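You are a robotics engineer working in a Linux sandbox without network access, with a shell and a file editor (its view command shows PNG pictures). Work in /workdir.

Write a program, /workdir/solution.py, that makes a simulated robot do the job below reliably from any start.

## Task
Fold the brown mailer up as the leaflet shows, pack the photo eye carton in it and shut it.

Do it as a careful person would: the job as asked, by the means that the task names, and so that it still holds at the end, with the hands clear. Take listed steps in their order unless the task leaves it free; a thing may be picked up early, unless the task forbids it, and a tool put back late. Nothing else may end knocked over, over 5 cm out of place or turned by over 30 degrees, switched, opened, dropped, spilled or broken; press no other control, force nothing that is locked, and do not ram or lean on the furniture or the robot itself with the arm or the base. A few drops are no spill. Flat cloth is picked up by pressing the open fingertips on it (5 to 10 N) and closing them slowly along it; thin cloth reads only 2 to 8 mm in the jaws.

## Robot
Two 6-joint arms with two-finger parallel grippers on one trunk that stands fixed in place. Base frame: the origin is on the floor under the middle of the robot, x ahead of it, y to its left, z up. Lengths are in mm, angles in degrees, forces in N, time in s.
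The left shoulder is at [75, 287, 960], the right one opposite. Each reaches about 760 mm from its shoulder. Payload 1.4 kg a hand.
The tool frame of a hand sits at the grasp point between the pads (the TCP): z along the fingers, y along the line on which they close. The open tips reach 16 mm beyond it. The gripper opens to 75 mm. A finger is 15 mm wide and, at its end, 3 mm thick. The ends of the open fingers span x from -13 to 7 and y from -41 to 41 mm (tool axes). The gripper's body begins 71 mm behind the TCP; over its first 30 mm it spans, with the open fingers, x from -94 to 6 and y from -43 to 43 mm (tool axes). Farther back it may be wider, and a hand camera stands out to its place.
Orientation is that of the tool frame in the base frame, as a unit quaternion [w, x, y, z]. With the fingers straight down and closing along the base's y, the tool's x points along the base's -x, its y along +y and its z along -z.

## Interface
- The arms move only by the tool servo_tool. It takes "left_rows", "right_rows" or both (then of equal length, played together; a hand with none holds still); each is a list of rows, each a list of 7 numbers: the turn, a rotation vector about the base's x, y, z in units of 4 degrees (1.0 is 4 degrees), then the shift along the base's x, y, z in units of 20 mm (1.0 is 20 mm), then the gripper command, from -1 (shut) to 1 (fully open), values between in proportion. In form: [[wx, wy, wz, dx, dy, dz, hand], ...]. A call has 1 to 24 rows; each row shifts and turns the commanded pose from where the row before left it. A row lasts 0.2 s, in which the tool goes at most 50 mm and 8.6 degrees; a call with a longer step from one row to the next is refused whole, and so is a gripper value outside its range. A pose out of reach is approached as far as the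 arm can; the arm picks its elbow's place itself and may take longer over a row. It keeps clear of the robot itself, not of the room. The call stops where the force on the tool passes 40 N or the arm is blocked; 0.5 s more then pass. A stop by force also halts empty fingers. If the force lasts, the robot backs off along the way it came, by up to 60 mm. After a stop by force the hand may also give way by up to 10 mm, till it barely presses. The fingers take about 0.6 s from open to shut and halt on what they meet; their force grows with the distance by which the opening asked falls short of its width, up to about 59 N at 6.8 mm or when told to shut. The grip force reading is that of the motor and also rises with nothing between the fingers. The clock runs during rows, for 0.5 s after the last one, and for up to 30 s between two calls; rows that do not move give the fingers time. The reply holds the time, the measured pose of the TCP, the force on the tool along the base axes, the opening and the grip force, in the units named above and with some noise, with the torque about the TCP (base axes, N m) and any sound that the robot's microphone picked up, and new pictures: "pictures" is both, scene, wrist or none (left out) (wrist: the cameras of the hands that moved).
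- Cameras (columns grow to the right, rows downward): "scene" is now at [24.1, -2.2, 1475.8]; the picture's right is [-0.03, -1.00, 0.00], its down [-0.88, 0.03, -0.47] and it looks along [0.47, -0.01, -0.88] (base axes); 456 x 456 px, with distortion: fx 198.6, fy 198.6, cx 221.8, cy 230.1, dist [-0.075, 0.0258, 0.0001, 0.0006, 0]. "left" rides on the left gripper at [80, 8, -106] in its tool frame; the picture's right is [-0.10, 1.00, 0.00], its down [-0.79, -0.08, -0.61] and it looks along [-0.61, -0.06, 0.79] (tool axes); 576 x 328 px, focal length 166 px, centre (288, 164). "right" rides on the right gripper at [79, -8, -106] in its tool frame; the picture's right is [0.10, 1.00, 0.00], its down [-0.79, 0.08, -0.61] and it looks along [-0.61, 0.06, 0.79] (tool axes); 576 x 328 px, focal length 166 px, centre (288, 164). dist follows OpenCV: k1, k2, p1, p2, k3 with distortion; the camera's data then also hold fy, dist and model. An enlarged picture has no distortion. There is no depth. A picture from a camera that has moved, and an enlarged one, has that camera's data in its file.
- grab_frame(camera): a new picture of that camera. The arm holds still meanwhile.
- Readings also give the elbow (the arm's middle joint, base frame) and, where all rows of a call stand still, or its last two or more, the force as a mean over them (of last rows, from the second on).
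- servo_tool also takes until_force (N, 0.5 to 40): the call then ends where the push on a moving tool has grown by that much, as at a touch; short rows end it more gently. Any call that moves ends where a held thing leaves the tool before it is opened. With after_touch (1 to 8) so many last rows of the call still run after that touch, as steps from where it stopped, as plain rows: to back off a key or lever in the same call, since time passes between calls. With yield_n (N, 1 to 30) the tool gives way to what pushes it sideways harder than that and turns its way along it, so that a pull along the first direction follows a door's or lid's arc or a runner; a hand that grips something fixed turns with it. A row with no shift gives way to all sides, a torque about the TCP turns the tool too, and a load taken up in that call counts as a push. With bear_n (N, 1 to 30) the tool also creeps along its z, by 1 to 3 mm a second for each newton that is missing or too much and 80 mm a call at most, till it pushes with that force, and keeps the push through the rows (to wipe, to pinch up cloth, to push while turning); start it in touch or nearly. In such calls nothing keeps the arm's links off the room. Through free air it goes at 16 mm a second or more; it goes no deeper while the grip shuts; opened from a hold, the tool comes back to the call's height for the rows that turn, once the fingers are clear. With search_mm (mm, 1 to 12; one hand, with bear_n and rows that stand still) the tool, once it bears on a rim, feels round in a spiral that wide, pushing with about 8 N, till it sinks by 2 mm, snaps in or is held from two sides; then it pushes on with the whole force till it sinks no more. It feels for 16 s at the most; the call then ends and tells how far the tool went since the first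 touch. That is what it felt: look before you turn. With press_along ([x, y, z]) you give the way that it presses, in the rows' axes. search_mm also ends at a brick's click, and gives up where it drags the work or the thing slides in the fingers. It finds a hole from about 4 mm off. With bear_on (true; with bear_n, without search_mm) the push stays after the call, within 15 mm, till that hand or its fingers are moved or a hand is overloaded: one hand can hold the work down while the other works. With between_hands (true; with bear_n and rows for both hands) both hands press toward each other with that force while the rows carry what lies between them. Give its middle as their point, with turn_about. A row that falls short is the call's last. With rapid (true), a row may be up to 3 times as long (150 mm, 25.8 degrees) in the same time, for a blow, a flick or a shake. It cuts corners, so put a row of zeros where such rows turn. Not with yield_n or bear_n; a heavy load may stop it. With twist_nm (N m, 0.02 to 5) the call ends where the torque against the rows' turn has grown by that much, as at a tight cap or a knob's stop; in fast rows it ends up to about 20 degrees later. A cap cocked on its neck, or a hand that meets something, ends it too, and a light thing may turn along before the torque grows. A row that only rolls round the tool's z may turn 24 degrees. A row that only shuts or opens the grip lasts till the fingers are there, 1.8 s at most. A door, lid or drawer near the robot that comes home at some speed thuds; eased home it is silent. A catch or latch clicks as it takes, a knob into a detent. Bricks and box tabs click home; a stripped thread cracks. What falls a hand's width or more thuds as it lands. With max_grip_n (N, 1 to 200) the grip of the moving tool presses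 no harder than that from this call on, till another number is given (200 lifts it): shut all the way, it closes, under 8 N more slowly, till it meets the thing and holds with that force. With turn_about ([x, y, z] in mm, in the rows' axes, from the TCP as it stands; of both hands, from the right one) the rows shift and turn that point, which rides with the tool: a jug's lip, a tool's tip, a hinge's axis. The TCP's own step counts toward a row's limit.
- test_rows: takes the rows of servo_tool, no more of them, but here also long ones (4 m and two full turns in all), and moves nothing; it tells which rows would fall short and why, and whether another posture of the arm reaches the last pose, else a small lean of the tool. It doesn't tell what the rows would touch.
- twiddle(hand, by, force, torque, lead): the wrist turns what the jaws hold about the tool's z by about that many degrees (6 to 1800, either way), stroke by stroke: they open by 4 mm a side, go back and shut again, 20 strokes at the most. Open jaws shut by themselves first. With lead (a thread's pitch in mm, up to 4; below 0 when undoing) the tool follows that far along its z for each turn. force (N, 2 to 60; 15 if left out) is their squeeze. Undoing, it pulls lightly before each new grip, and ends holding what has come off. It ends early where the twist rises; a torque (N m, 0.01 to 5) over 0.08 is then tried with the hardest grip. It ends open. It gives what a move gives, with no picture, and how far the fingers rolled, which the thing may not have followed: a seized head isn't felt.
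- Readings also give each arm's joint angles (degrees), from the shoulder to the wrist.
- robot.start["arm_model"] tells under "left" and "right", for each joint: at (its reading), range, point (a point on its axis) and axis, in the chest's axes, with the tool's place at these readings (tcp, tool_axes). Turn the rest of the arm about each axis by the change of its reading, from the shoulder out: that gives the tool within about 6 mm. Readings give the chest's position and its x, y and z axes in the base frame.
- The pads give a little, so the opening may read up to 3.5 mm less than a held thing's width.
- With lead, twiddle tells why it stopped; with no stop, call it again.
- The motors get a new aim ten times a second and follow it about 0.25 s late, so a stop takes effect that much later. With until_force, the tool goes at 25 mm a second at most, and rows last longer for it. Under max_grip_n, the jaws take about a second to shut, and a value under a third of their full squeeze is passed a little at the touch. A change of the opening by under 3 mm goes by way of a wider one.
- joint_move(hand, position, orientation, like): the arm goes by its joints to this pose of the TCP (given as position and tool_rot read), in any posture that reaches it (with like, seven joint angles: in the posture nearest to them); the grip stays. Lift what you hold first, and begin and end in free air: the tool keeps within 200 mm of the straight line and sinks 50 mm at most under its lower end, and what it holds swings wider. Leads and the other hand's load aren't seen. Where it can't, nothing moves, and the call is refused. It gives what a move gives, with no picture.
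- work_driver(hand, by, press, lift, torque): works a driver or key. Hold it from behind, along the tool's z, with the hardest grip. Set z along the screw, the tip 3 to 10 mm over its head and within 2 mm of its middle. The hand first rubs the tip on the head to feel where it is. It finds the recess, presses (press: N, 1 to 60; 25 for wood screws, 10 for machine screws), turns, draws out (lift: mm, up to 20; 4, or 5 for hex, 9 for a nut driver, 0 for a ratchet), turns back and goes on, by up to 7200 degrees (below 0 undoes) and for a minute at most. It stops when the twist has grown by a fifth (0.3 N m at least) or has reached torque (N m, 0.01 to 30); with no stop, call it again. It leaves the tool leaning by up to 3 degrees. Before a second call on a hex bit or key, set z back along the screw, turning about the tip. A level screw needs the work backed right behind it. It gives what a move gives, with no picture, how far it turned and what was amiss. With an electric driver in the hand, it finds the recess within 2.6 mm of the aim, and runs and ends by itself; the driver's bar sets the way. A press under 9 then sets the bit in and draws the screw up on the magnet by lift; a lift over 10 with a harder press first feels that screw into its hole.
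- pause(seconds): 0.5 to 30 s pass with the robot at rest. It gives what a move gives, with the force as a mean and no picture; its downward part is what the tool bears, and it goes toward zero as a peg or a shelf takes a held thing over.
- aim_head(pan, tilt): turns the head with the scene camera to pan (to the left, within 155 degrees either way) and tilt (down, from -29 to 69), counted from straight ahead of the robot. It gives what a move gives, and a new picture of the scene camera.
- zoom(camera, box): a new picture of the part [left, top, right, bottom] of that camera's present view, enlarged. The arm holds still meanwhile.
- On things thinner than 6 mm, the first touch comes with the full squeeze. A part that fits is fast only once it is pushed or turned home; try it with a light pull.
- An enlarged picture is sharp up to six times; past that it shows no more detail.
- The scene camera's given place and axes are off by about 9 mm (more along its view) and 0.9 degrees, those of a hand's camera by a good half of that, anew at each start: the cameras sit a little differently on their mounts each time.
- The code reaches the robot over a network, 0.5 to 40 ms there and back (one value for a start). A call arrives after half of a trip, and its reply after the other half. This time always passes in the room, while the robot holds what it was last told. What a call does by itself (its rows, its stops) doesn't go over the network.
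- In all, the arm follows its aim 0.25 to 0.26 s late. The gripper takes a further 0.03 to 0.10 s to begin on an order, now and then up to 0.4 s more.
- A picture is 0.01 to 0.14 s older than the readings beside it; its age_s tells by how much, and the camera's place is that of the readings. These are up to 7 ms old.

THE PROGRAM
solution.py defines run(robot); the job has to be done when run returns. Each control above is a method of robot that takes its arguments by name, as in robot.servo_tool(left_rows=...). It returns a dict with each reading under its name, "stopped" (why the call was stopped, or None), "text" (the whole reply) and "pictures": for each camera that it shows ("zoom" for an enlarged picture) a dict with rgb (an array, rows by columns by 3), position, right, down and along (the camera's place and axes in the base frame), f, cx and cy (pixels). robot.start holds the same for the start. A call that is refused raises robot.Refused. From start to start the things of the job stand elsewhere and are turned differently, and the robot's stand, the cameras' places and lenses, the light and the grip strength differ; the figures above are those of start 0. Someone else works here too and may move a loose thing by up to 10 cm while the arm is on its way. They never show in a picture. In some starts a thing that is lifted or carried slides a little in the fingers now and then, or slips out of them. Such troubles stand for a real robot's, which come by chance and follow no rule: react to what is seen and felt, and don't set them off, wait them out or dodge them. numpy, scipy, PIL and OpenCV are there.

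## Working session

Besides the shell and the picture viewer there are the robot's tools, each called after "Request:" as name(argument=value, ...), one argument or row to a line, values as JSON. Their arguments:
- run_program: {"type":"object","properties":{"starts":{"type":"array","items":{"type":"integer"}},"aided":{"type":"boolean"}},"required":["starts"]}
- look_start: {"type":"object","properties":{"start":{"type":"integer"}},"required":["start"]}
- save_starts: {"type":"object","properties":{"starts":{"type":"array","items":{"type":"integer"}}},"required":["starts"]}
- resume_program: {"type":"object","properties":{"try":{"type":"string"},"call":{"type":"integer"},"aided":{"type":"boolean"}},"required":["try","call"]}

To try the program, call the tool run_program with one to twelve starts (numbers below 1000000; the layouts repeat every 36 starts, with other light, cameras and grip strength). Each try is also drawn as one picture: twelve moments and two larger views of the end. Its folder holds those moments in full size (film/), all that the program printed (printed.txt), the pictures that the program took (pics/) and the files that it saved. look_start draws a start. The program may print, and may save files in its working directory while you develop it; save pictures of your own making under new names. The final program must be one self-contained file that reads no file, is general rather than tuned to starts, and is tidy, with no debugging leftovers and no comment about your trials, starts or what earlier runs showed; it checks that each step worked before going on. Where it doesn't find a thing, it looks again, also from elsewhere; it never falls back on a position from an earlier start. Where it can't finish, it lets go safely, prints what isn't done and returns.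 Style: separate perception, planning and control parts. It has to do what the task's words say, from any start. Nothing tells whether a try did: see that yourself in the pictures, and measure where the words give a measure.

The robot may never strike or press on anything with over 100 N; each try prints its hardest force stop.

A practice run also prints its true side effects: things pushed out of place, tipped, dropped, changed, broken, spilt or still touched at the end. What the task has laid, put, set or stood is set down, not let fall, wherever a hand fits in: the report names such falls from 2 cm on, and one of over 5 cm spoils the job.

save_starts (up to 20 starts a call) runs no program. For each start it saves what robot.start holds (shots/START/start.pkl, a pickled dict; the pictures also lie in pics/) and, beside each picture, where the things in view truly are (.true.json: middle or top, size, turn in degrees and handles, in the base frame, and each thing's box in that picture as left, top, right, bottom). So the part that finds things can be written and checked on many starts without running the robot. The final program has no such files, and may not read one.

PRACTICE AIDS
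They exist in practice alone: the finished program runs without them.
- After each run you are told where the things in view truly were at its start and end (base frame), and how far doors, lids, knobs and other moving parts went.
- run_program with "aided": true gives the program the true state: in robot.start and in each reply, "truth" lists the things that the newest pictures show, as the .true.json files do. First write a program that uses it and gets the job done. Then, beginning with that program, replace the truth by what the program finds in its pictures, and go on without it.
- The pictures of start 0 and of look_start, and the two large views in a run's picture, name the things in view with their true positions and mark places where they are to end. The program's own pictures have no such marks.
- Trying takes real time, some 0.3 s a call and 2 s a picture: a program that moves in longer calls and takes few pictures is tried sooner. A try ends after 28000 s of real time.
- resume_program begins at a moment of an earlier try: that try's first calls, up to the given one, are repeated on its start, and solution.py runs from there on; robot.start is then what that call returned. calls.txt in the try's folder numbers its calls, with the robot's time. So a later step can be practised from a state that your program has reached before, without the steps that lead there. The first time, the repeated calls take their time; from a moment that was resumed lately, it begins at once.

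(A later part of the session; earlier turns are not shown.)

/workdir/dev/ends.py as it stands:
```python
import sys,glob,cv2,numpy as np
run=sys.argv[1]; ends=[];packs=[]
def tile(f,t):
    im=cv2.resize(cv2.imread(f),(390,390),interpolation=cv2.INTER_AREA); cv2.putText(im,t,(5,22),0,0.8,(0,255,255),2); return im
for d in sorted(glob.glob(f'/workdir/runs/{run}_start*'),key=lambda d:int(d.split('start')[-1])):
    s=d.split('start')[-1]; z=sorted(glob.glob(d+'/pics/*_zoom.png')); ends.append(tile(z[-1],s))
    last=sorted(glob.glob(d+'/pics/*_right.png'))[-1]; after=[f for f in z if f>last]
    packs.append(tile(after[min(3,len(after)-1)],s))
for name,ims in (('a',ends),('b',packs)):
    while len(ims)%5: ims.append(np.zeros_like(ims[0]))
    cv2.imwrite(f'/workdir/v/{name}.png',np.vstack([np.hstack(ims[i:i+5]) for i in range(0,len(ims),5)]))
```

Request:
run_program(
  starts=[144,146,149,151,154,157,160,163,166,169],
)

```text
start 144: the program ran to its end; ended at 915 s after 511 calls; force stops 0; side effects: none; picture: runs/144_start144/film.png
truly, at the start (base frame, mm): brown mailer middle [348.0, 27.0, 731.0], turned -37.0 degrees; photo eye carton middle [558.0, -109.0, 743.0], turned 79.0 degrees; brown mailer inside top [350.0, 30.0, 733.0], turned -37.0 degrees; brown mailer left back ear middle [305.0, 161.0, 731.0], turned to 0.0 degrees (shut 90.0, open 0.0); brown mailer left outer wall middle [252.0, 98.0, 731.0], turned to -0.0 degrees (shut 90.0, open 0.0); brown mailer left wall top middle [228.0, 116.0, 731.0], turned to 0.0 degrees (shut 90.0, open 0.0); brown mailer back wall middle [398.0, 94.0, 731.0], turned to -0.0 degrees (shut 90.0, open 0.0); brown mailer left inner wall middle [204.0, 133.0, 731.0], turned to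 0.0 degrees (shut 90.0, open 0.0); brown mailer left lid wing middle [365.0, 220.0, 731.0], turned to 0.0 degrees (shut 90.0, open 0.0); brown mailer lid middle [446.0, 159.0, 731.0], turned to -0.0 degrees (shut 90.0, open 0.0); brown mailer left front ear middle [207.0, 29.0, 731.0], turned to -0.0 degrees (shut 90.0, open 0.0); brown mailer front wall middle [299.0, -40.0, 731.0], turned to 0.0 degrees (shut 90.0, open 0.0); brown mailer right front ear middle [392.0, -107.0, 731.0], turned to -0.0 degrees (shut 90.0, open 0.0); brown mailer right back ear middle [489.0, 24.0, 731.0], turned to 0.0 degrees (shut 90.0, open 0.0); brown mailer tuck flap middle [492.0, 221.0, 731.0], turned to -0.0 degrees (shut 90.0, open 0.0); brown mailer right outer wall middle [444.0, -45.0, 731.0], turned to -0.0 degrees (shut 90.0, open 0.0)
truly, at the end (base frame, mm): brown mailer middle [408.0, 24.0, 731.0], turned -91.0 degrees; brown mailer inside top [412.0, 24.0, 733.0], turned -91.0 degrees; brown mailer right wall top middle [406.0, -66.0, 785.0], turned to 80.8 degrees (shut 90.0, open 0.0); brown mailer right front ear middle [374.0, -65.0, 758.0], turned to 89.5 degrees (shut 90.0, open 0.0); brown mailer right outer wall middle [406.0, -69.0, 758.0], turned to 89.5 degrees (shut 90.0, open 0.0); brown mailer right inner wall middle [406.0, -62.0, 760.0], turned to 98.3 degrees (shut 90.0, open 0.0); brown mailer right lid wing middle [406.0, -57.0, 763.0], turned to 93.1 degrees (shut 90.0, open 0.0); brown mailer left front ear middle [377.0, 115.0, 758.0], turned to 89.5 degrees (shut 90.0, open 0.0); brown mailer left wall top middle [410.0, 115.0, 785.0], turned to 83.3 degrees (shut 90.0, open 0.0)
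truly, parts that move: brown mailer left back ear turns from 90 (shut) to 0 (open) degrees: 0 at the start, -31.1 to 153.2 on the way, 89.5 at the end; brown mailer left outer wall turns from 90 (shut) to 0 (open) degrees: -0 at the start, -0 to 90.5 on the way, 89.5 at the end; brown mailer left wall top turns from 90 (shut) to 0 (open) degrees: 0 at the start, 0 to 98.8 on the way, 83.3 at the end; brown mailer back wall turns from 90 (shut) to 0 (open) degrees: -0 at the start, -0.1 to 150.5 on the way, 91.4 at the end; brown mailer left inner wall turns from 90 (shut) to 0 (open) degrees: 0 at the start, 0 to 110.7 on the way, 95.9 at the end; brown mailer left lid wing turns from 90 (shut) to 0 (open) degrees: 0 at the start, 0 to 172 on the way, 90.6 at the end; brown mailer lid turns from 90 (shut) to 0 (open) degrees: -0 at the start, -40.1 to 91 on the way, 90.8 at the end; brown mailer left front ear turns from 90 (shut) to 0 (open) degrees: -0 at the start, -3.6 to 156 on the way, 89.5 at the end
The mailer is folded, packed and shut.

start 146: the program ran to its end; ended at 901 s after 516 calls; force stops 0; side effects: none; picture: runs/144_start146/film.png
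truly, at the start (base frame, mm): brown mailer middle [330.0, 95.0, 731.0], turned -31.0 degrees; photo eye carton middle [527.0, -189.0, 743.0], turned -68.0 degrees; brown mailer inside top [332.0, 98.0, 733.0], turned -31.0 degrees; brown mailer back wall middle [373.0, 166.0, 731.0], turned to -0.0 degrees (shut 90.0, open 0.0); brown mailer lid middle [415.0, 235.0, 731.0], turned to -0.0 degrees (shut 90.0, open 0.0); brown mailer right back ear middle [470.0, 105.0, 731.0], turned to 0.0 degrees (shut 90.0, open 0.0); brown mailer left back ear middle [274.0, 224.0, 731.0], turned to 0.0 degrees (shut 90.0, open 0.0); brown mailer right outer wall middle [432.0, 32.0, 731.0], turned to -0.0 degrees (shut 90.0, open 0.0); brown mailer left outer wall middle [227.0, 157.0, 731.0], turned to -0.0 degrees (shut 90.0, open 0.0); brown mailer right lid wing middle [502.0, 183.0, 731.0], turned to 0.0 degrees (shut 90.0, open 0.0); brown mailer left lid wing middle [330.0, 289.0, 731.0], turned to 0.0 degrees (shut 90.0, open 0.0); brown mailer front wall middle [287.0, 24.0, 731.0], turned to 0.0 degrees (shut 90.0, open 0.0); brown mailer right wall top middle [458.0, 17.0, 731.0], turned to 0.0 degrees (shut 90.0, open 0.0); brown mailer left wall top middle [202.0, 173.0, 731.0], turned to 0.0 degrees (shut 90.0, open 0.0); brown mailer tuck flap middle [456.0, 302.0, 731.0], turned to -0.0 degrees (shut 90.0, open 0.0); brown mailer right front ear middle [385.0, -35.0, 731.0], turned to -0.0 degrees (shut 90.0, open 0.0)
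truly, at the end (base frame, mm): brown mailer middle [392.0, 50.0, 731.0], turned -89.0 degrees; brown mailer inside top [396.0, 50.0, 733.0], turned -89.0 degrees; brown mailer left wall top middle [390.0, 140.0, 785.0], turned to 82.2 degrees (shut 90.0, open 0.0); brown mailer left front ear middle [356.0, 139.0, 759.0], turned to 89.4 degrees (shut 90.0, open 0.0); brown mailer left outer wall middle [390.0, 144.0, 758.0], turned to 89.5 degrees (shut 90.0, open 0.0); brown mailer left inner wall middle [390.0, 136.0, 759.0], turned to 96.9 degrees (shut 90.0, open 0.0); brown mailer left lid wing middle [390.0, 132.0, 763.0], turned to 90.1 degrees (shut 90.0, open 0.0); brown mailer left back ear middle [421.0, 141.0, 756.0], turned to 89.5 degrees (shut 90.0, open 0.0)
truly, parts that move: brown mailer back wall turns from 90 (shut) to 0 (open) degrees: -0 at the start, -0.1 to 148.3 on the way, 91.4 at the end; brown mailer lid turns from 90 (shut) to 0 (open) degrees: -0 at the start, -36.3 to 91 on the way, 90.7 at the end; brown mailer right back ear turns from 90 (shut) to 0 (open) degrees: 0 at the start, -11.1 to 150.9 on the way, 89.4 at the end; brown mailer left back ear turns from 90 (shut) to 0 (open) degrees: 0 at the start, -24.8 to 150.4 on the way, 89.5 at the end; brown mailer right outer wall turns from 90 (shut) to 0 (open) degrees: -0 at the start, -0 to 90.5 on the way, 89.5 at the end; brown mailer left outer wall turns from 90 (shut) to 0 (open) degrees: -0 at the start, -0 to 90.5 on the way, 89.5 at the end; brown mailer right lid wing turns from 90 (shut) to 0 (open) degrees: 0 at the start, -0.3 to 172 on the way, 89.4 at the end; brown mailer left lid wing turns from 90 (shut) to 0 (open) degrees: 0 at the start, 0 to 172 on the way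, 90.1 at the end
The mailer is folded, packed and shut.

start 149: the program ran to its end; ended at 846 s after 483 calls; force stops 0; side effects: none; picture: runs/144_start149/film.png
truly, at the start (base frame, mm): brown mailer middle [405.0, 133.0, 731.0], turned -58.0 degrees; photo eye carton middle [579.0, -113.0, 743.0], turned -149.0 degrees; brown mailer inside top [408.0, 135.0, 733.0], turned -58.0 degrees; brown mailer left outer wall middle [342.0, 235.0, 731.0], turned to -0.0 degrees (shut 90.0, open 0.0); brown mailer left front ear middle [275.0, 188.0, 731.0], turned to -0.0 degrees (shut 90.0, open 0.0); brown mailer left wall top middle [326.0, 260.0, 731.0], turned to 0.0 degrees (shut 90.0, open 0.0); brown mailer front wall middle [334.0, 89.0, 731.0], turned to 0.0 degrees (shut 90.0, open 0.0); brown mailer left inner wall middle [311.0, 285.0, 731.0], turned to 0.0 degrees (shut 90.0, open 0.0); brown mailer left back ear middle [414.0, 273.0, 731.0], turned to 0.0 degrees (shut 90.0, open 0.0); brown mailer back wall middle [475.0, 176.0, 731.0], turned to -0.0 degrees (shut 90.0, open 0.0); brown mailer left lid wing middle [493.0, 306.0, 731.0], turned to 0.0 degrees (shut 90.0, open 0.0); brown mailer right outer wall middle [467.0, 30.0, 731.0], turned to -0.0 degrees (shut 90.0, open 0.0); brown mailer right front ear middle [395.0, -8.0, 731.0], turned to -0.0 degrees (shut 90.0, open 0.0); brown mailer lid middle [545.0, 219.0, 731.0], turned to -0.0 degrees (shut 90.0, open 0.0); brown mailer right back ear middle [534.0, 78.0, 731.0], turned to 0.0 degrees (shut 90.0, open 0.0); brown mailer right wall top middle [483.0, 5.0, 731.0], turned to 0.0 degrees (shut 90.0, open 0.0)
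truly, at the end (base frame, mm): brown mailer middle [367.0, 67.0, 731.0], turned -84.0 degrees; brown mailer inside top [371.0, 67.0, 733.0], turned -84.0 degrees; leaflet middle [593.0, 483.0, 863.0], turned -42.0 degrees; brown mailer left wall top middle [357.0, 156.0, 784.0], turned to 92.9 degrees (shut 90.0, open 0.0); brown mailer left front ear middle [325.0, 153.0, 758.0], turned to 89.5 degrees (shut 90.0, open 0.0); brown mailer left outer wall middle [357.0, 160.0, 758.0], turned to 89.5 degrees (shut 90.0, open 0.0); brown mailer left inner wall middle [358.0, 153.0, 758.0], turned to 86.4 degrees (shut 90.0, open 0.0); brown mailer left lid wing middle [358.0, 147.0, 763.0], turned to 92.1 degrees (shut 90.0, open 0.0); brown mailer left back ear middle [388.0, 160.0, 756.0], turned to 89.5 degrees (shut 90.0, open 0.0)
truly, parts that move: brown mailer left outer wall turns from 90 (shut) to 0 (open) degrees: -0 at the start, -0 to 90.5 on the way, 89.5 at the end; brown mailer left front ear turns from 90 (shut) to 0 (open) degrees: -0 at the start, -30.5 to 156.9 on the way, 89.5 at the end; brown mailer left wall top turns from 90 (shut) to 0 (open) degrees: 0 at the start, 0 to 99.1 on the way, 92.9 at the end; brown mailer front wall turns from 90 (shut) to 0 (open) degrees: 0 at the start, -2.8 to 148.1 on the way, 88.1 at the end; brown mailer left inner wall turns from 90 (shut) to 0 (open) degrees: 0 at the start, 0 to 110.7 on the way, 86.4 at the end; brown mailer left back ear turns from 90 (shut) to 0 (open) degrees: 0 at the start, -27.9 to 150.3 on the way, 89.5 at the end; brown mailer back wall turns from 90 (shut) to 0 (open) degrees: -0 at the start, -0 to 149.9 on the way, 91.4 at the end; brown mailer left lid wing turns from 90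 (shut) to 0 (open) degrees: 0 at the start, 0 to 172 on the way, 92.1 at the end
The mailer is folded, packed and shut.

start 151: the program ran to its end; ended at 887 s after 510 calls; force stops 0; side effects: none; picture: runs/144_start151/film.png
truly, at the start (base frame, mm): brown mailer middle [396.0, 133.0, 731.0], turned -56.0 degrees; photo eye carton middle [572.0, -61.0, 743.0], turned 79.0 degrees; brown mailer inside top [399.0, 135.0, 733.0], turned -56.0 degrees; brown mailer right front ear middle [392.0, -8.0, 731.0], turned to -0.0 degrees (shut 90.0, open 0.0); brown mailer front wall middle [327.0, 87.0, 731.0], turned to 0.0 degrees (shut 90.0, open 0.0); brown mailer left front ear middle [264.0, 182.0, 731.0], turned to -0.0 degrees (shut 90.0, open 0.0); brown mailer right wall top middle [480.0, 9.0, 731.0], turned to 0.0 degrees (shut 90.0, open 0.0); brown mailer right inner wall middle [496.0, -15.0, 731.0], turned to 0.0 degrees (shut 90.0, open 0.0); brown mailer right outer wall middle [463.0, 34.0, 731.0], turned to -0.0 degrees (shut 90.0, open 0.0); brown mailer left outer wall middle [328.0, 232.0, 731.0], turned to -0.0 degrees (shut 90.0, open 0.0); brown mailer left wall top middle [312.0, 257.0, 731.0], turned to 0.0 degrees (shut 90.0, open 0.0); brown mailer left inner wall middle [295.0, 281.0, 731.0], turned to 0.0 degrees (shut 90.0, open 0.0); brown mailer left back ear middle [399.0, 274.0, 731.0], turned to 0.0 degrees (shut 90.0, open 0.0); brown mailer back wall middle [465.0, 180.0, 731.0], turned to -0.0 degrees (shut 90.0, open 0.0); brown mailer right back ear middle [528.0, 84.0, 731.0], turned to 0.0 degrees (shut 90.0, open 0.0); brown mailer left lid wing middle [476.0, 310.0, 731.0], turned to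 0.0 degrees (shut 90.0, open 0.0)
truly, at the end (base frame, mm): brown mailer middle [404.0, 51.0, 731.0], turned -90.0 degrees; photo eye carton middle [402.0, 35.0, 746.0], turned 90.0 degrees; brown mailer inside top [408.0, 51.0, 733.0], turned -90.0 degrees; leaflet middle [629.0, 506.0, 863.0], turned -49.0 degrees; brown mailer left front ear middle [371.0, 141.0, 758.0], turned to 89.5 degrees (shut 90.0, open 0.0); brown mailer left wall top middle [404.0, 141.0, 785.0], turned to 82.6 degrees (shut 90.0, open 0.0); brown mailer right front ear middle [371.0, -39.0, 758.0], turned to 89.5 degrees (shut 90.0, open 0.0); brown mailer left outer wall middle [404.0, 144.0, 758.0], turned to 89.5 degrees (shut 90.0, open 0.0); brown mailer right wall top middle [404.0, -40.0, 785.0], turned to 83.7 degrees (shut 90.0, open 0.0)
truly, parts that move: brown mailer right front ear turns from 90 (shut) to 0 (open) degrees: -0 at the start, -8.4 to 158.6 on the way, 89.5 at the end; brown mailer front wall turns from 90 (shut) to 0 (open) degrees: 0 at the start, -2.3 to 138.8 on the way, 86.9 at the end; brown mailer left front ear turns from 90 (shut) to 0 (open) degrees: -0 at the start, -8.4 to 152.4 on the way, 89.5 at the end; brown mailer right wall top turns from 90 (shut) to 0 (open) degrees: 0 at the start, 0 to 98.7 on the way, 83.7 at the end; brown mailer right inner wall turns from 90 (shut) to 0 (open) degrees: 0 at the start, 0 to 106.6 on the way, 95.5 at the end; brown mailer right outer wall turns from 90 (shut) to 0 (open) degrees: -0 at the start, -0 to 90.5 on the way, 89.5 at the end; brown mailer left outer wall turns from 90 (shut) to 0 (open) degrees: -0 at the start, -0 to 90.5 on the way, 89.5 at the end; brown mailer left wall top turns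 from 90 (shut) to 0 (open) degrees: 0 at the start, 0 to 99.1 on the way, 82.6 at the end
The mailer is folded, packed and shut.

start 154: the program ran to its end; ended at 1012 s after 590 calls; force stops 0; side effects: none; picture: runs/144_start154/film.png
truly, at the start (base frame, mm): brown mailer middle [376.0, 81.0, 731.0], turned 15.0 degrees; photo eye carton middle [523.0, -152.0, 743.0], turned -152.0 degrees; brown mailer inside top [375.0, 85.0, 733.0], turned 15.0 degrees; brown mailer back wall middle [355.0, 162.0, 731.0], turned to -0.0 degrees (shut 90.0, open 0.0); brown mailer left back ear middle [245.0, 131.0, 731.0], turned to 0.0 degrees (shut 90.0, open 0.0); brown mailer left outer wall middle [260.0, 51.0, 731.0], turned to -0.0 degrees (shut 90.0, open 0.0); brown mailer left wall top middle [231.0, 43.0, 731.0], turned to 0.0 degrees (shut 90.0, open 0.0); brown mailer lid middle [335.0, 240.0, 731.0], turned to -0.0 degrees (shut 90.0, open 0.0); brown mailer left lid wing middle [236.0, 216.0, 731.0], turned to 0.0 degrees (shut 90.0, open 0.0); brown mailer left inner wall middle [203.0, 36.0, 731.0], turned to 0.0 degrees (shut 90.0, open 0.0); brown mailer front wall middle [397.0, 1.0, 731.0], turned to 0.0 degrees (shut 90.0, open 0.0); brown mailer left front ear middle [286.0, -27.0, 731.0], turned to -0.0 degrees (shut 90.0, open 0.0); brown mailer right back ear middle [466.0, 189.0, 731.0], turned to 0.0 degrees (shut 90.0, open 0.0); brown mailer right outer wall middle [492.0, 112.0, 731.0], turned to -0.0 degrees (shut 90.0, open 0.0); brown mailer right lid wing middle [432.0, 267.0, 731.0], turned to 0.0 degrees (shut 90.0, open 0.0); brown mailer tuck flap middle [315.0, 316.0, 731.0], turned to -0.0 degrees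 (shut 90.0, open 0.0)
truly, at the end (base frame, mm): brown mailer middle [391.0, 49.0, 731.0], turned -89.0 degrees; brown mailer inside top [395.0, 49.0, 733.0], turned -89.0 degrees; brown mailer left wall top middle [389.0, 139.0, 785.0], turned to 84.5 degrees (shut 90.0, open 0.0); brown mailer left front ear middle [355.0, 139.0, 759.0], turned to 89.4 degrees (shut 90.0, open 0.0); brown mailer left outer wall middle [389.0, 143.0, 758.0], turned to 89.5 degrees (shut 90.0, open 0.0); brown mailer left inner wall middle [389.0, 136.0, 759.0], turned to 94.7 degrees (shut 90.0, open 0.0); leaflet middle [630.0, 385.0, 863.0], turned -32.0 degrees; brown mailer left lid wing middle [389.0, 129.0, 763.0], turned to 96.4 degrees (shut 90.0, open 0.0); brown mailer left back ear middle [420.0, 140.0, 756.0], turned to 89.5 degrees (shut 90.0, open 0.0)
truly, parts that move: brown mailer back wall turns from 90 (shut) to 0 (open) degrees: -0 at the start, -0.1 to 149 on the way, 91.4 at the end; brown mailer left back ear turns from 90 (shut) to 0 (open) degrees: 0 at the start, -27 to 151.8 on the way, 89.5 at the end; brown mailer left outer wall turns from 90 (shut) to 0 (open) degrees: -0 at the start, -0 to 90.5 on the way, 89.5 at the end; brown mailer left wall top turns from 90 (shut) to 0 (open) degrees: 0 at the start, 0 to 98.7 on the way, 84.5 at the end; brown mailer lid turns from 90 (shut) to 0 (open) degrees: -0 at the start, -40 to 91 on the way, 90.7 at the end; brown mailer left lid wing turns from 90 (shut) to 0 (open) degrees: 0 at the start, 0 to 172 on the way, 96.4 at the end; brown mailer left inner wall turns from 90 (shut) to 0 (open) degrees: 0 at the start, 0 to 111.5 on the way, 94.7 at the end; brown mailer front wall turns from 90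 (shut) to 0 (open) degrees: 0 at the start, -6.4 to 139.3 on the way, 85.4 at the end
Trouble in the step "shut the lid": the card does not give way.
The mailer is folded, packed and shut.

start 157: the program ran to its end; ended at 878 s after 482 calls; force stops 0; side effects: none; picture: runs/144_start157/film.png
truly, at the start (base frame, mm): brown mailer middle [393.0, 168.0, 731.0], turned -80.0 degrees; photo eye carton middle [558.0, -59.0, 743.0], turned -128.0 degrees; brown mailer inside top [397.0, 168.0, 733.0], turned -80.0 degrees; brown mailer left front ear middle [293.0, 267.0, 731.0], turned to -0.0 degrees (shut 90.0, open 0.0); brown mailer left outer wall middle [373.0, 286.0, 731.0], turned to -0.0 degrees (shut 90.0, open 0.0); brown mailer front wall middle [312.0, 154.0, 731.0], turned to 0.0 degrees (shut 90.0, open 0.0); brown mailer left wall top middle [368.0, 315.0, 731.0], turned to 0.0 degrees (shut 90.0, open 0.0); brown mailer left inner wall middle [363.0, 344.0, 731.0], turned to 0.0 degrees (shut 90.0, open 0.0); brown mailer left back ear middle [454.0, 295.0, 731.0], turned to 0.0 degrees (shut 90.0, open 0.0); brown mailer back wall middle [475.0, 182.0, 731.0], turned to -0.0 degrees (shut 90.0, open 0.0); brown mailer right front ear middle [332.0, 41.0, 731.0], turned to -0.0 degrees (shut 90.0, open 0.0); brown mailer right outer wall middle [414.0, 49.0, 731.0], turned to -0.0 degrees (shut 90.0, open 0.0); brown mailer left lid wing middle [540.0, 296.0, 731.0], turned to 0.0 degrees (shut 90.0, open 0.0); brown mailer right wall top middle [419.0, 20.0, 731.0], turned to 0.0 degrees (shut 90.0, open 0.0); brown mailer lid middle [556.0, 196.0, 731.0], turned to -0.0 degrees (shut 90.0, open 0.0); brown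 mailer right back ear middle [493.0, 69.0, 731.0], turned to 0.0 degrees (shut 90.0, open 0.0)
truly, at the end (base frame, mm): brown mailer middle [379.0, 127.0, 731.0], turned -91.0 degrees; brown mailer inside top [383.0, 127.0, 733.0], turned -91.0 degrees; leaflet middle [503.0, 535.0, 863.0], turned -27.0 degrees; brown mailer left wall top middle [381.0, 217.0, 785.0], turned to 84.6 degrees (shut 90.0, open 0.0); brown mailer left front ear middle [347.0, 218.0, 759.0], turned to 89.4 degrees (shut 90.0, open 0.0); brown mailer left outer wall middle [381.0, 221.0, 758.0], turned to 89.5 degrees (shut 90.0, open 0.0); brown mailer left inner wall middle [381.0, 214.0, 759.0], turned to 94.5 degrees (shut 90.0, open 0.0); brown mailer left lid wing middle [381.0, 210.0, 763.0], turned to 89.0 degrees (shut 90.0, open 0.0); brown mailer left back ear middle [412.0, 217.0, 756.0], turned to 89.5 degrees (shut 90.0, open 0.0); brown mailer front wall middle [320.0, 128.0, 758.0], turned to 84.7 degrees (shut 90.0, open 0.0); brown mailer tuck flap middle [325.0, 128.0, 757.0], turned to 88.5 degrees (shut 90.0, open 0.0); brown mailer lid middle [380.0, 127.0, 782.0], turned to 90.9 degrees (shut 90.0, open 0.0)
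truly, parts that move: brown mailer left front ear turns from 90 (shut) to 0 (open) degrees: -0 at the start, -28 to 155.7 on the way, 89.4 at the end; brown mailer left outer wall turns from 90 (shut) to 0 (open) degrees: -0 at the start, -0 to 90.5 on the way, 89.5 at the end; brown mailer front wall turns from 90 (shut) to 0 (open) degrees: 0 at the start, -4.6 to 147.3 on the way, 84.7 at the end; brown mailer left wall top turns from 90 (shut) to 0 (open) degrees: 0 at the start, 0 to 98.4 on the way, 84.6 at the end; brown mailer left inner wall turns from 90 (shut) to 0 (open) degrees: 0 at the start, 0 to 110.3 on the way, 94.5 at the end; brown mailer left back ear turns from 90 (shut) to 0 (open) degrees: 0 at the start, -28.2 to 150.3 on the way, 89.5 at the end; brown mailer back wall turns from 90 (shut) to 0 (open) degrees: -0 at the start, -0.1 to 150.2 on the way, 91.4 at the end; brown mailer right front ear turns from 90 (shut) to 0 (open) degrees: -0 at the start, -28 to 160.6 on the way, 89.4 at the end
The mailer is folded, packed and shut.

start 160: the program ran to its end; ended at 894 s after 501 calls; force stops 0; side effects: none; picture: runs/144_start160/film.png
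truly, at the start (base frame, mm): brown mailer middle [370.0, 98.0, 731.0], turned -34.0 degrees; photo eye carton middle [521.0, -144.0, 743.0], turned 138.0 degrees; brown mailer inside top [372.0, 101.0, 733.0], turned -34.0 degrees; brown mailer back wall middle [416.0, 167.0, 731.0], turned to -0.0 degrees (shut 90.0, open 0.0); brown mailer left back ear middle [320.0, 230.0, 731.0], turned to 0.0 degrees (shut 90.0, open 0.0); brown mailer left outer wall middle [270.0, 165.0, 731.0], turned to -0.0 degrees (shut 90.0, open 0.0); brown mailer left wall top middle [245.0, 181.0, 731.0], turned to 0.0 degrees (shut 90.0, open 0.0); brown mailer left lid wing middle [377.0, 292.0, 731.0], turned to 0.0 degrees (shut 90.0, open 0.0); brown mailer lid middle [461.0, 235.0, 731.0], turned to -0.0 degrees (shut 90.0, open 0.0); brown mailer left inner wall middle [221.0, 197.0, 731.0], turned to 0.0 degrees (shut 90.0, open 0.0); brown mailer front wall middle [324.0, 29.0, 731.0], turned to 0.0 degrees (shut 90.0, open 0.0); brown mailer left front ear middle [229.0, 94.0, 731.0], turned to -0.0 degrees (shut 90.0, open 0.0); brown mailer right back ear middle [510.0, 102.0, 731.0], turned to 0.0 degrees (shut 90.0, open 0.0); brown mailer right outer wall middle [469.0, 31.0, 731.0], turned to -0.0 degrees (shut 90.0, open 0.0); brown mailer right lid wing middle [546.0, 180.0, 731.0], turned to 0.0 degrees (shut 90.0, open 0.0); brown mailer tuck flap middle [504.0, 299.0, 731.0], turned to -0.0 degrees (shut 90.0, open 0.0)
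truly, at the end (base frame, mm): brown mailer middle [399.0, 58.0, 731.0], turned -92.0 degrees; brown mailer inside top [403.0, 58.0, 733.0], turned -92.0 degrees; brown mailer left front ear middle [369.0, 149.0, 757.0], turned to 89.5 degrees (shut 90.0, open 0.0); brown mailer left wall top middle [402.0, 148.0, 785.0], turned to 83.2 degrees (shut 90.0, open 0.0); brown mailer left outer wall middle [402.0, 151.0, 758.0], turned to 89.5 degrees (shut 90.0, open 0.0); brown mailer left inner wall middle [402.0, 144.0, 759.0], turned to 96.0 degrees (shut 90.0, open 0.0); brown mailer left lid wing middle [402.0, 140.0, 763.0], turned to 90.2 degrees (shut 90.0, open 0.0); brown mailer left back ear middle [433.0, 147.0, 756.0], turned to 89.5 degrees (shut 90.0, open 0.0); leaflet middle [663.0, 458.0, 863.0], turned -45.0 degrees
truly, parts that move: brown mailer back wall turns from 90 (shut) to 0 (open) degrees: -0 at the start, -0.2 to 147.9 on the way, 91.4 at the end; brown mailer left back ear turns from 90 (shut) to 0 (open) degrees: 0 at the start, -23.9 to 150.6 on the way, 89.5 at the end; brown mailer left outer wall turns from 90 (shut) to 0 (open) degrees: -0 at the start, -0 to 90.5 on the way, 89.5 at the end; brown mailer left wall top turns from 90 (shut) to 0 (open) degrees: 0 at the start, 0 to 98.4 on the way, 83.2 at the end; brown mailer left lid wing turns from 90 (shut) to 0 (open) degrees: 0 at the start, -0.1 to 172 on the way, 90.2 at the end; brown mailer lid turns from 90 (shut) to 0 (open) degrees: -0 at the start, -41.9 to 91 on the way, 90.9 at the end; brown mailer left inner wall turns from 90 (shut) to 0 (open) degrees: 0 at the start, 0 to 109.6 on the way, 96 at the end; brown mailer front wall turns from 90 (shut) to 0 (open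) degrees: 0 at the start, -4 to 142.8 on the way, 88.3 at the end
The mailer is folded, packed and shut.

start 163: the program ran to its end; ended at 844 s after 493 calls; force stops 0; side effects: none; picture: runs/144_start163/film.png
truly, at the start (base frame, mm): brown mailer middle [446.0, -2.0, 731.0], turned -24.0 degrees; photo eye carton middle [643.0, -182.0, 743.0], turned -164.0 degrees; brown mailer inside top [447.0, 2.0, 733.0], turned -24.0 degrees; brown mailer left inner wall middle [282.0, 72.0, 731.0], turned to 0.0 degrees (shut 90.0, open 0.0); brown mailer left wall top middle [309.0, 60.0, 731.0], turned to 0.0 degrees (shut 90.0, open 0.0); brown mailer left outer wall middle [336.0, 48.0, 731.0], turned to -0.0 degrees (shut 90.0, open 0.0); brown mailer front wall middle [412.0, -77.0, 731.0], turned to 0.0 degrees (shut 90.0, open 0.0); brown mailer left back ear middle [375.0, 120.0, 731.0], turned to 0.0 degrees (shut 90.0, open 0.0); brown mailer left front ear middle [308.0, -29.0, 731.0], turned to -0.0 degrees (shut 90.0, open 0.0); brown mailer right front ear middle [517.0, -123.0, 731.0], turned to -0.0 degrees (shut 90.0, open 0.0); brown mailer left lid wing middle [421.0, 191.0, 731.0], turned to 0.0 degrees (shut 90.0, open 0.0); brown mailer back wall middle [480.0, 74.0, 731.0], turned to -0.0 degrees (shut 90.0, open 0.0); brown mailer right outer wall middle [555.0, -51.0, 731.0], turned to -0.0 degrees (shut 90.0, open 0.0); brown mailer right wall top middle [582.0, -63.0, 731.0], turned to 0.0 degrees (shut 90.0, open 0.0); brown mailer lid middle [513.0, 148.0, 731.0], turned to -0.0 degrees (shut 90.0, open 0.0); brown mailer right inner wall middle [609.0, -75.0, 731.0], turned to 0.0 degrees (shut 90.0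, open 0.0)
truly, at the end (base frame, mm): brown mailer middle [389.0, 43.0, 731.0], turned -92.0 degrees; brown mailer inside top [393.0, 43.0, 733.0], turned -92.0 degrees; brown mailer left wall top middle [391.0, 133.0, 785.0], turned to 81.3 degrees (shut 90.0, open 0.0); brown mailer left front ear middle [359.0, 134.0, 757.0], turned to 89.5 degrees (shut 90.0, open 0.0); brown mailer left outer wall middle [392.0, 137.0, 758.0], turned to 89.5 degrees (shut 90.0, open 0.0); brown mailer left inner wall middle [391.0, 130.0, 760.0], turned to 97.8 degrees (shut 90.0, open 0.0); brown mailer left lid wing middle [391.0, 125.0, 763.0], turned to 89.1 degrees (shut 90.0, open 0.0); brown mailer left back ear middle [423.0, 132.0, 756.0], turned to 89.5 degrees (shut 90.0, open 0.0)
truly, parts that move: brown mailer left inner wall turns from 90 (shut) to 0 (open) degrees: 0 at the start, 0 to 111.9 on the way, 97.8 at the end; brown mailer left wall top turns from 90 (shut) to 0 (open) degrees: 0 at the start, 0 to 97.8 on the way, 81.3 at the end; brown mailer left outer wall turns from 90 (shut) to 0 (open) degrees: -0 at the start, -0 to 90.5 on the way, 89.5 at the end; brown mailer front wall turns from 90 (shut) to 0 (open) degrees: 0 at the start, -2.6 to 136.6 on the way, 88.7 at the end; brown mailer left back ear turns from 90 (shut) to 0 (open) degrees: 0 at the start, -27.6 to 149.7 on the way, 89.5 at the end; brown mailer left front ear turns from 90 (shut) to 0 (open) degrees: -0 at the start, -3.9 to 155.5 on the way, 89.5 at the end; brown mailer right front ear turns from 90 (shut) to 0 (open) degrees: -0 at the start, -3.9 to 157.6 on the way, 89.5 at the end; brown mailer left lid wing turns from 90 (shut) to 0 (open) degrees: 0 at the start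, -0.5 to 158 on the way, 89.1 at the end
The mailer is folded, packed and shut.

start 166: the program ran to its end; ended at 890 s after 509 calls; force stops 0; side effects: none; picture: runs/144_start166/film.png
truly, at the start (base frame, mm): brown mailer middle [286.0, 167.0, 731.0], turned -14.0 degrees; photo eye carton middle [553.0, -57.0, 743.0], turned 114.0 degrees; brown mailer inside top [287.0, 171.0, 733.0], turned -14.0 degrees; brown mailer lid middle [326.0, 327.0, 731.0], turned to -0.0 degrees (shut 90.0, open 0.0); brown mailer back wall middle [306.0, 248.0, 731.0], turned to -0.0 degrees (shut 90.0, open 0.0); brown mailer right lid wing middle [425.0, 304.0, 731.0], turned to 0.0 degrees (shut 90.0, open 0.0); brown mailer right back ear middle [417.0, 219.0, 731.0], turned to 0.0 degrees (shut 90.0, open 0.0); brown mailer tuck flap middle [345.0, 402.0, 731.0], turned to -0.0 degrees (shut 90.0, open 0.0); brown mailer left lid wing middle [228.0, 353.0, 731.0], turned to 0.0 degrees (shut 90.0, open 0.0); brown mailer right outer wall middle [403.0, 138.0, 731.0], turned to -0.0 degrees (shut 90.0, open 0.0); brown mailer left back ear middle [195.0, 274.0, 731.0], turned to 0.0 degrees (shut 90.0, open 0.0); brown mailer right wall top middle [432.0, 131.0, 731.0], turned to 0.0 degrees (shut 90.0, open 0.0); brown mailer right inner wall middle [460.0, 124.0, 731.0], turned to 0.0 degrees (shut 90.0, open 0.0); brown mailer left outer wall middle [170.0, 196.0, 731.0], turned to -0.0 degrees (shut 90.0, open 0.0); brown mailer front wall middle [266.0, 87.0, 731.0], turned to 0.0 degrees (shut 90.0, open 0.0); brown mailer right front ear middle [378.0, 60.0, 731.0], turned to -0.0 degrees (shut 90.0, open 0.0)
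truly, at the end (base frame, mm): brown mailer middle [385.0, 74.0, 731.0], turned -91.0 degrees; brown mailer inside top [389.0, 74.0, 733.0], turned -91.0 degrees; brown mailer left front ear middle [352.0, 164.0, 759.0], turned to 89.4 degrees (shut 90.0, open 0.0); brown mailer left wall top middle [387.0, 164.0, 785.0], turned to 83.2 degrees (shut 90.0, open 0.0); brown mailer left outer wall middle [387.0, 167.0, 758.0], turned to 89.5 degrees (shut 90.0, open 0.0); brown mailer left inner wall middle [387.0, 160.0, 759.0], turned to 96.0 degrees (shut 90.0, open 0.0); brown mailer left lid wing middle [386.0, 156.0, 763.0], turned to 89.2 degrees (shut 90.0, open 0.0); leaflet middle [639.0, 469.0, 863.0], turned -59.0 degrees; brown mailer left back ear middle [418.0, 163.0, 756.0], turned to 89.5 degrees (shut 90.0, open 0.0)
truly, parts that move: brown mailer lid turns from 90 (shut) to 0 (open) degrees: -0 at the start, -38.6 to 91 on the way, 90.8 at the end; brown mailer back wall turns from 90 (shut) to 0 (open) degrees: -0 at the start, -0.1 to 149 on the way, 91.4 at the end; brown mailer right lid wing turns from 90 (shut) to 0 (open) degrees: 0 at the start, -1.5 to 172 on the way, 89.5 at the end; brown mailer right back ear turns from 90 (shut) to 0 (open) degrees: 0 at the start, -13.2 to 150.7 on the way, 89.5 at the end; brown mailer tuck flap turns from 90 (shut) to 0 (open) degrees: -0 at the start, -0.8 to 119.2 on the way, 88.6 at the end; brown mailer left lid wing turns from 90 (shut) to 0 (open) degrees: 0 at the start, -0.2 to 172 on the way, 89.2 at the end; brown mailer right outer wall turns from 90 (shut) to 0 (open) degrees: -0 at the start, -0 to 90.5 on the way, 89.5 at the end; brown mailer left back ear turns from 90 (shut) to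 0 (open) degrees: 0 at the start, -26.4 to 149.4 on the way, 89.5 at the end
The mailer is folded, packed and shut.

start 169: the program ran to its end; ended at 874 s after 496 calls; force stops 0; side effects: none; picture: runs/144_start169/film.png
truly, at the start (base frame, mm): brown mailer middle [313.0, 103.0, 731.0], turned -40.0 degrees; photo eye carton middle [480.0, -134.0, 743.0], turned -81.0 degrees; brown mailer inside top [316.0, 106.0, 733.0], turned -40.0 degrees; brown mailer left lid wing middle [343.0, 295.0, 731.0], turned to 0.0 degrees (shut 90.0, open 0.0); brown mailer left back ear middle [279.0, 240.0, 731.0], turned to 0.0 degrees (shut 90.0, open 0.0); brown mailer lid middle [420.0, 229.0, 731.0], turned to -0.0 degrees (shut 90.0, open 0.0); brown mailer back wall middle [367.0, 167.0, 731.0], turned to -0.0 degrees (shut 90.0, open 0.0); brown mailer tuck flap middle [470.0, 288.0, 731.0], turned to -0.0 degrees (shut 90.0, open 0.0); brown mailer left outer wall middle [222.0, 181.0, 731.0], turned to -0.0 degrees (shut 90.0, open 0.0); brown mailer left wall top middle [199.0, 200.0, 731.0], turned to 0.0 degrees (shut 90.0, open 0.0); brown mailer left inner wall middle [176.0, 219.0, 731.0], turned to 0.0 degrees (shut 90.0, open 0.0); brown mailer right lid wing middle [497.0, 164.0, 731.0], turned to 0.0 degrees (shut 90.0, open 0.0); brown mailer right back ear middle [453.0, 91.0, 731.0], turned to 0.0 degrees (shut 90.0, open 0.0); brown mailer left front ear middle [173.0, 115.0, 731.0], turned to -0.0 degrees (shut 90.0, open 0.0); brown mailer front wall middle [259.0, 40.0, 731.0], turned to 0.0 degrees (shut 90.0, open 0.0); brown mailer right outer wall middle [404.0, 26.0, 731.0], turned to -0.0 degrees (shut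 90.0, open 0.0)
truly, at the end (base frame, mm): brown mailer middle [390.0, 54.0, 731.0], turned -89.0 degrees; brown mailer inside top [394.0, 54.0, 733.0], turned -89.0 degrees; brown mailer left wall top middle [388.0, 144.0, 785.0], turned to 83.0 degrees (shut 90.0, open 0.0); brown mailer left front ear middle [356.0, 144.0, 758.0], turned to 89.5 degrees (shut 90.0, open 0.0); brown mailer left outer wall middle [388.0, 148.0, 758.0], turned to 89.5 degrees (shut 90.0, open 0.0); brown mailer left inner wall middle [388.0, 141.0, 759.0], turned to 96.1 degrees (shut 90.0, open 0.0); brown mailer left lid wing middle [388.0, 137.0, 763.0], turned to 88.8 degrees (shut 90.0, open 0.0); brown mailer left back ear middle [419.0, 145.0, 756.0], turned to 89.5 degrees (shut 90.0, open 0.0)
truly, parts that move: brown mailer left lid wing turns from 90 (shut) to 0 (open) degrees: 0 at the start, 0 to 146.4 on the way, 88.8 at the end; brown mailer left back ear turns from 90 (shut) to 0 (open) degrees: 0 at the start, -25.5 to 152.4 on the way, 89.5 at the end; brown mailer lid turns from 90 (shut) to 0 (open) degrees: -0 at the start, -38.5 to 91 on the way, 90.9 at the end; brown mailer back wall turns from 90 (shut) to 0 (open) degrees: -0 at the start, -0.2 to 148.6 on the way, 91.4 at the end; brown mailer tuck flap turns from 90 (shut) to 0 (open) degrees: -0 at the start, -0 to 114.3 on the way, 88.6 at the end; brown mailer left outer wall turns from 90 (shut) to 0 (open) degrees: -0 at the start, -0 to 90.5 on the way, 89.5 at the end; brown mailer left wall top turns from 90 (shut) to 0 (open) degrees: 0 at the start, 0 to 98.2 on the way, 83 at the end; brown mailer left inner wall turns from 90 (shut) to 0 (open) degrees: 0 at the start, 0 to 109.6 on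 the way, 96.1 at the end
The mailer is folded, packed and shut.
```

```bash
cd /workdir && python3 dev/ends.py 144 && for d in runs/144_start*; do echo "== $d"; cat $d/printed.txt | tail -5; done
```

```text
== runs/144_start144
The mailer is folded, packed and shut.
== runs/144_start146
The mailer is folded, packed and shut.
== runs/144_start149
The mailer is folded, packed and shut.
== runs/144_start151
The mailer is folded, packed and shut.
== runs/144_start154
Trouble in the step "shut the lid": the card does not give way.
The mailer is folded, packed and shut.
== runs/144_start157
The mailer is folded, packed and shut.
== runs/144_start160
The mailer is folded, packed and shut.
== runs/144_start163
The mailer is folded, packed and shut.
== runs/144_start166
The mailer is folded, packed and shut.
== runs/144_start169
The mailer is folded, packed and shut.
```

View /workdir/v/a.png

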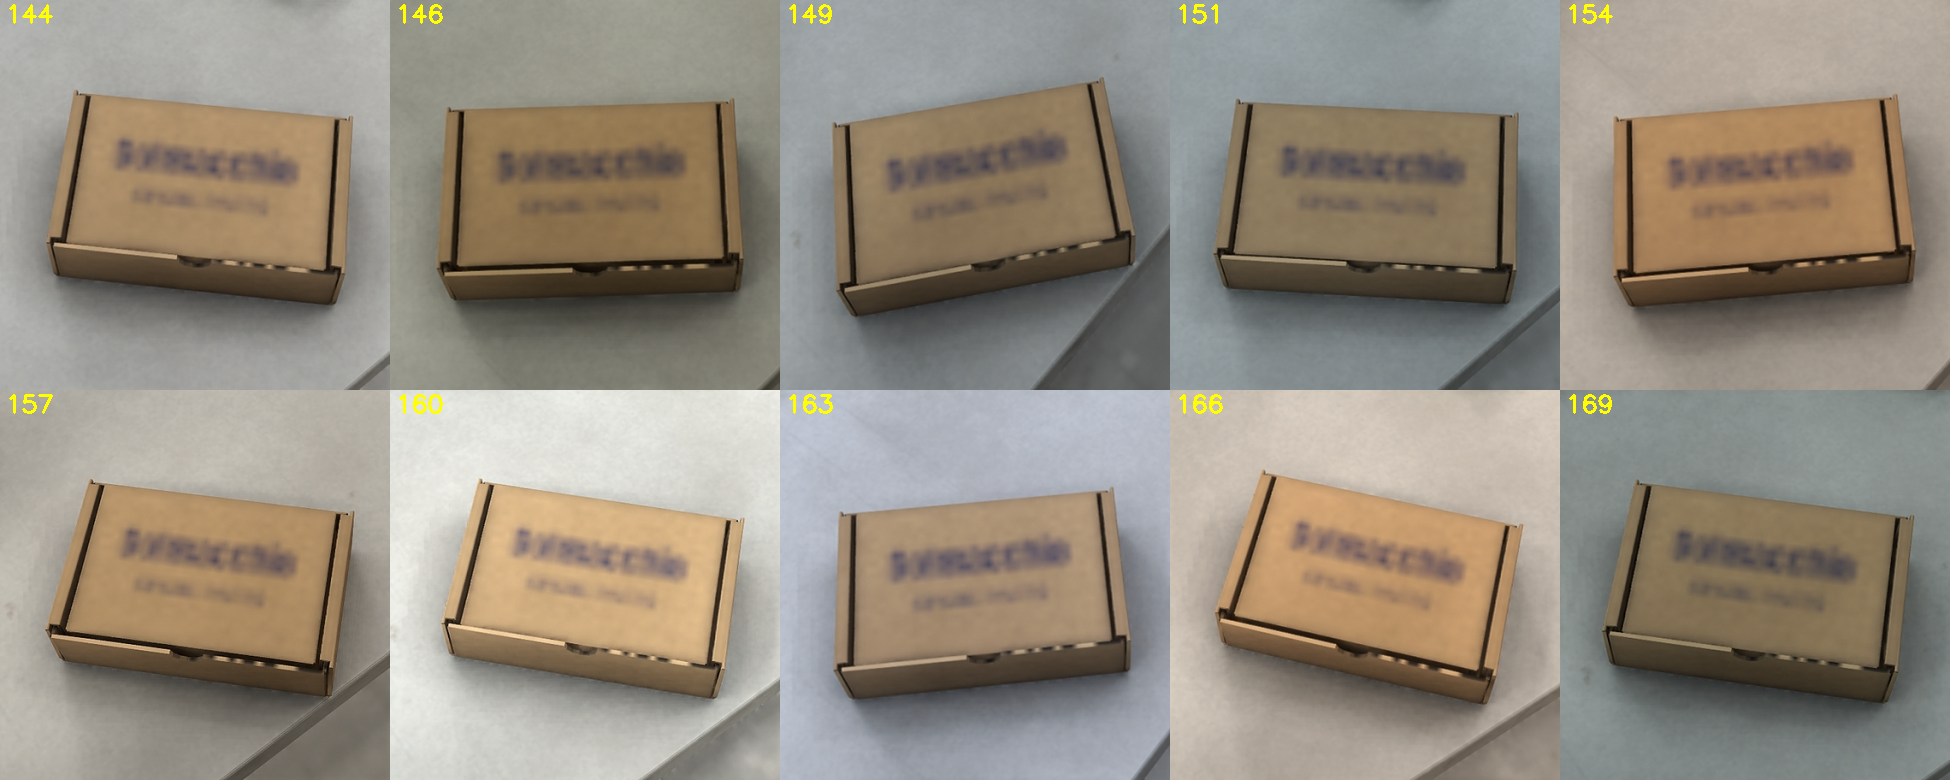

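View /workdir/v/b.png

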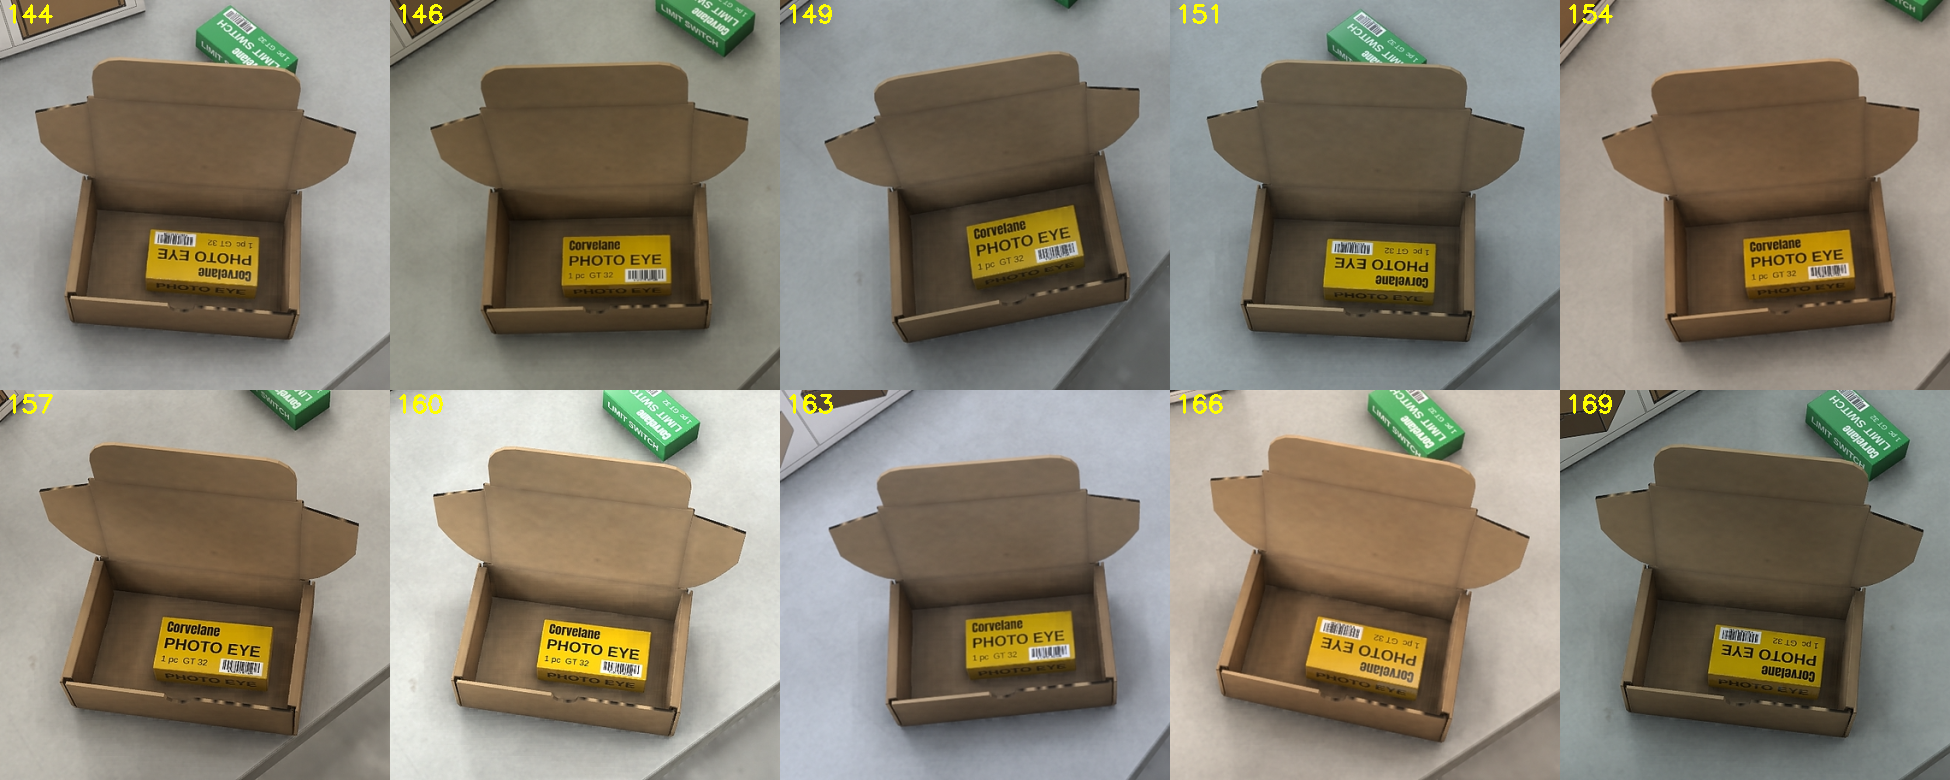

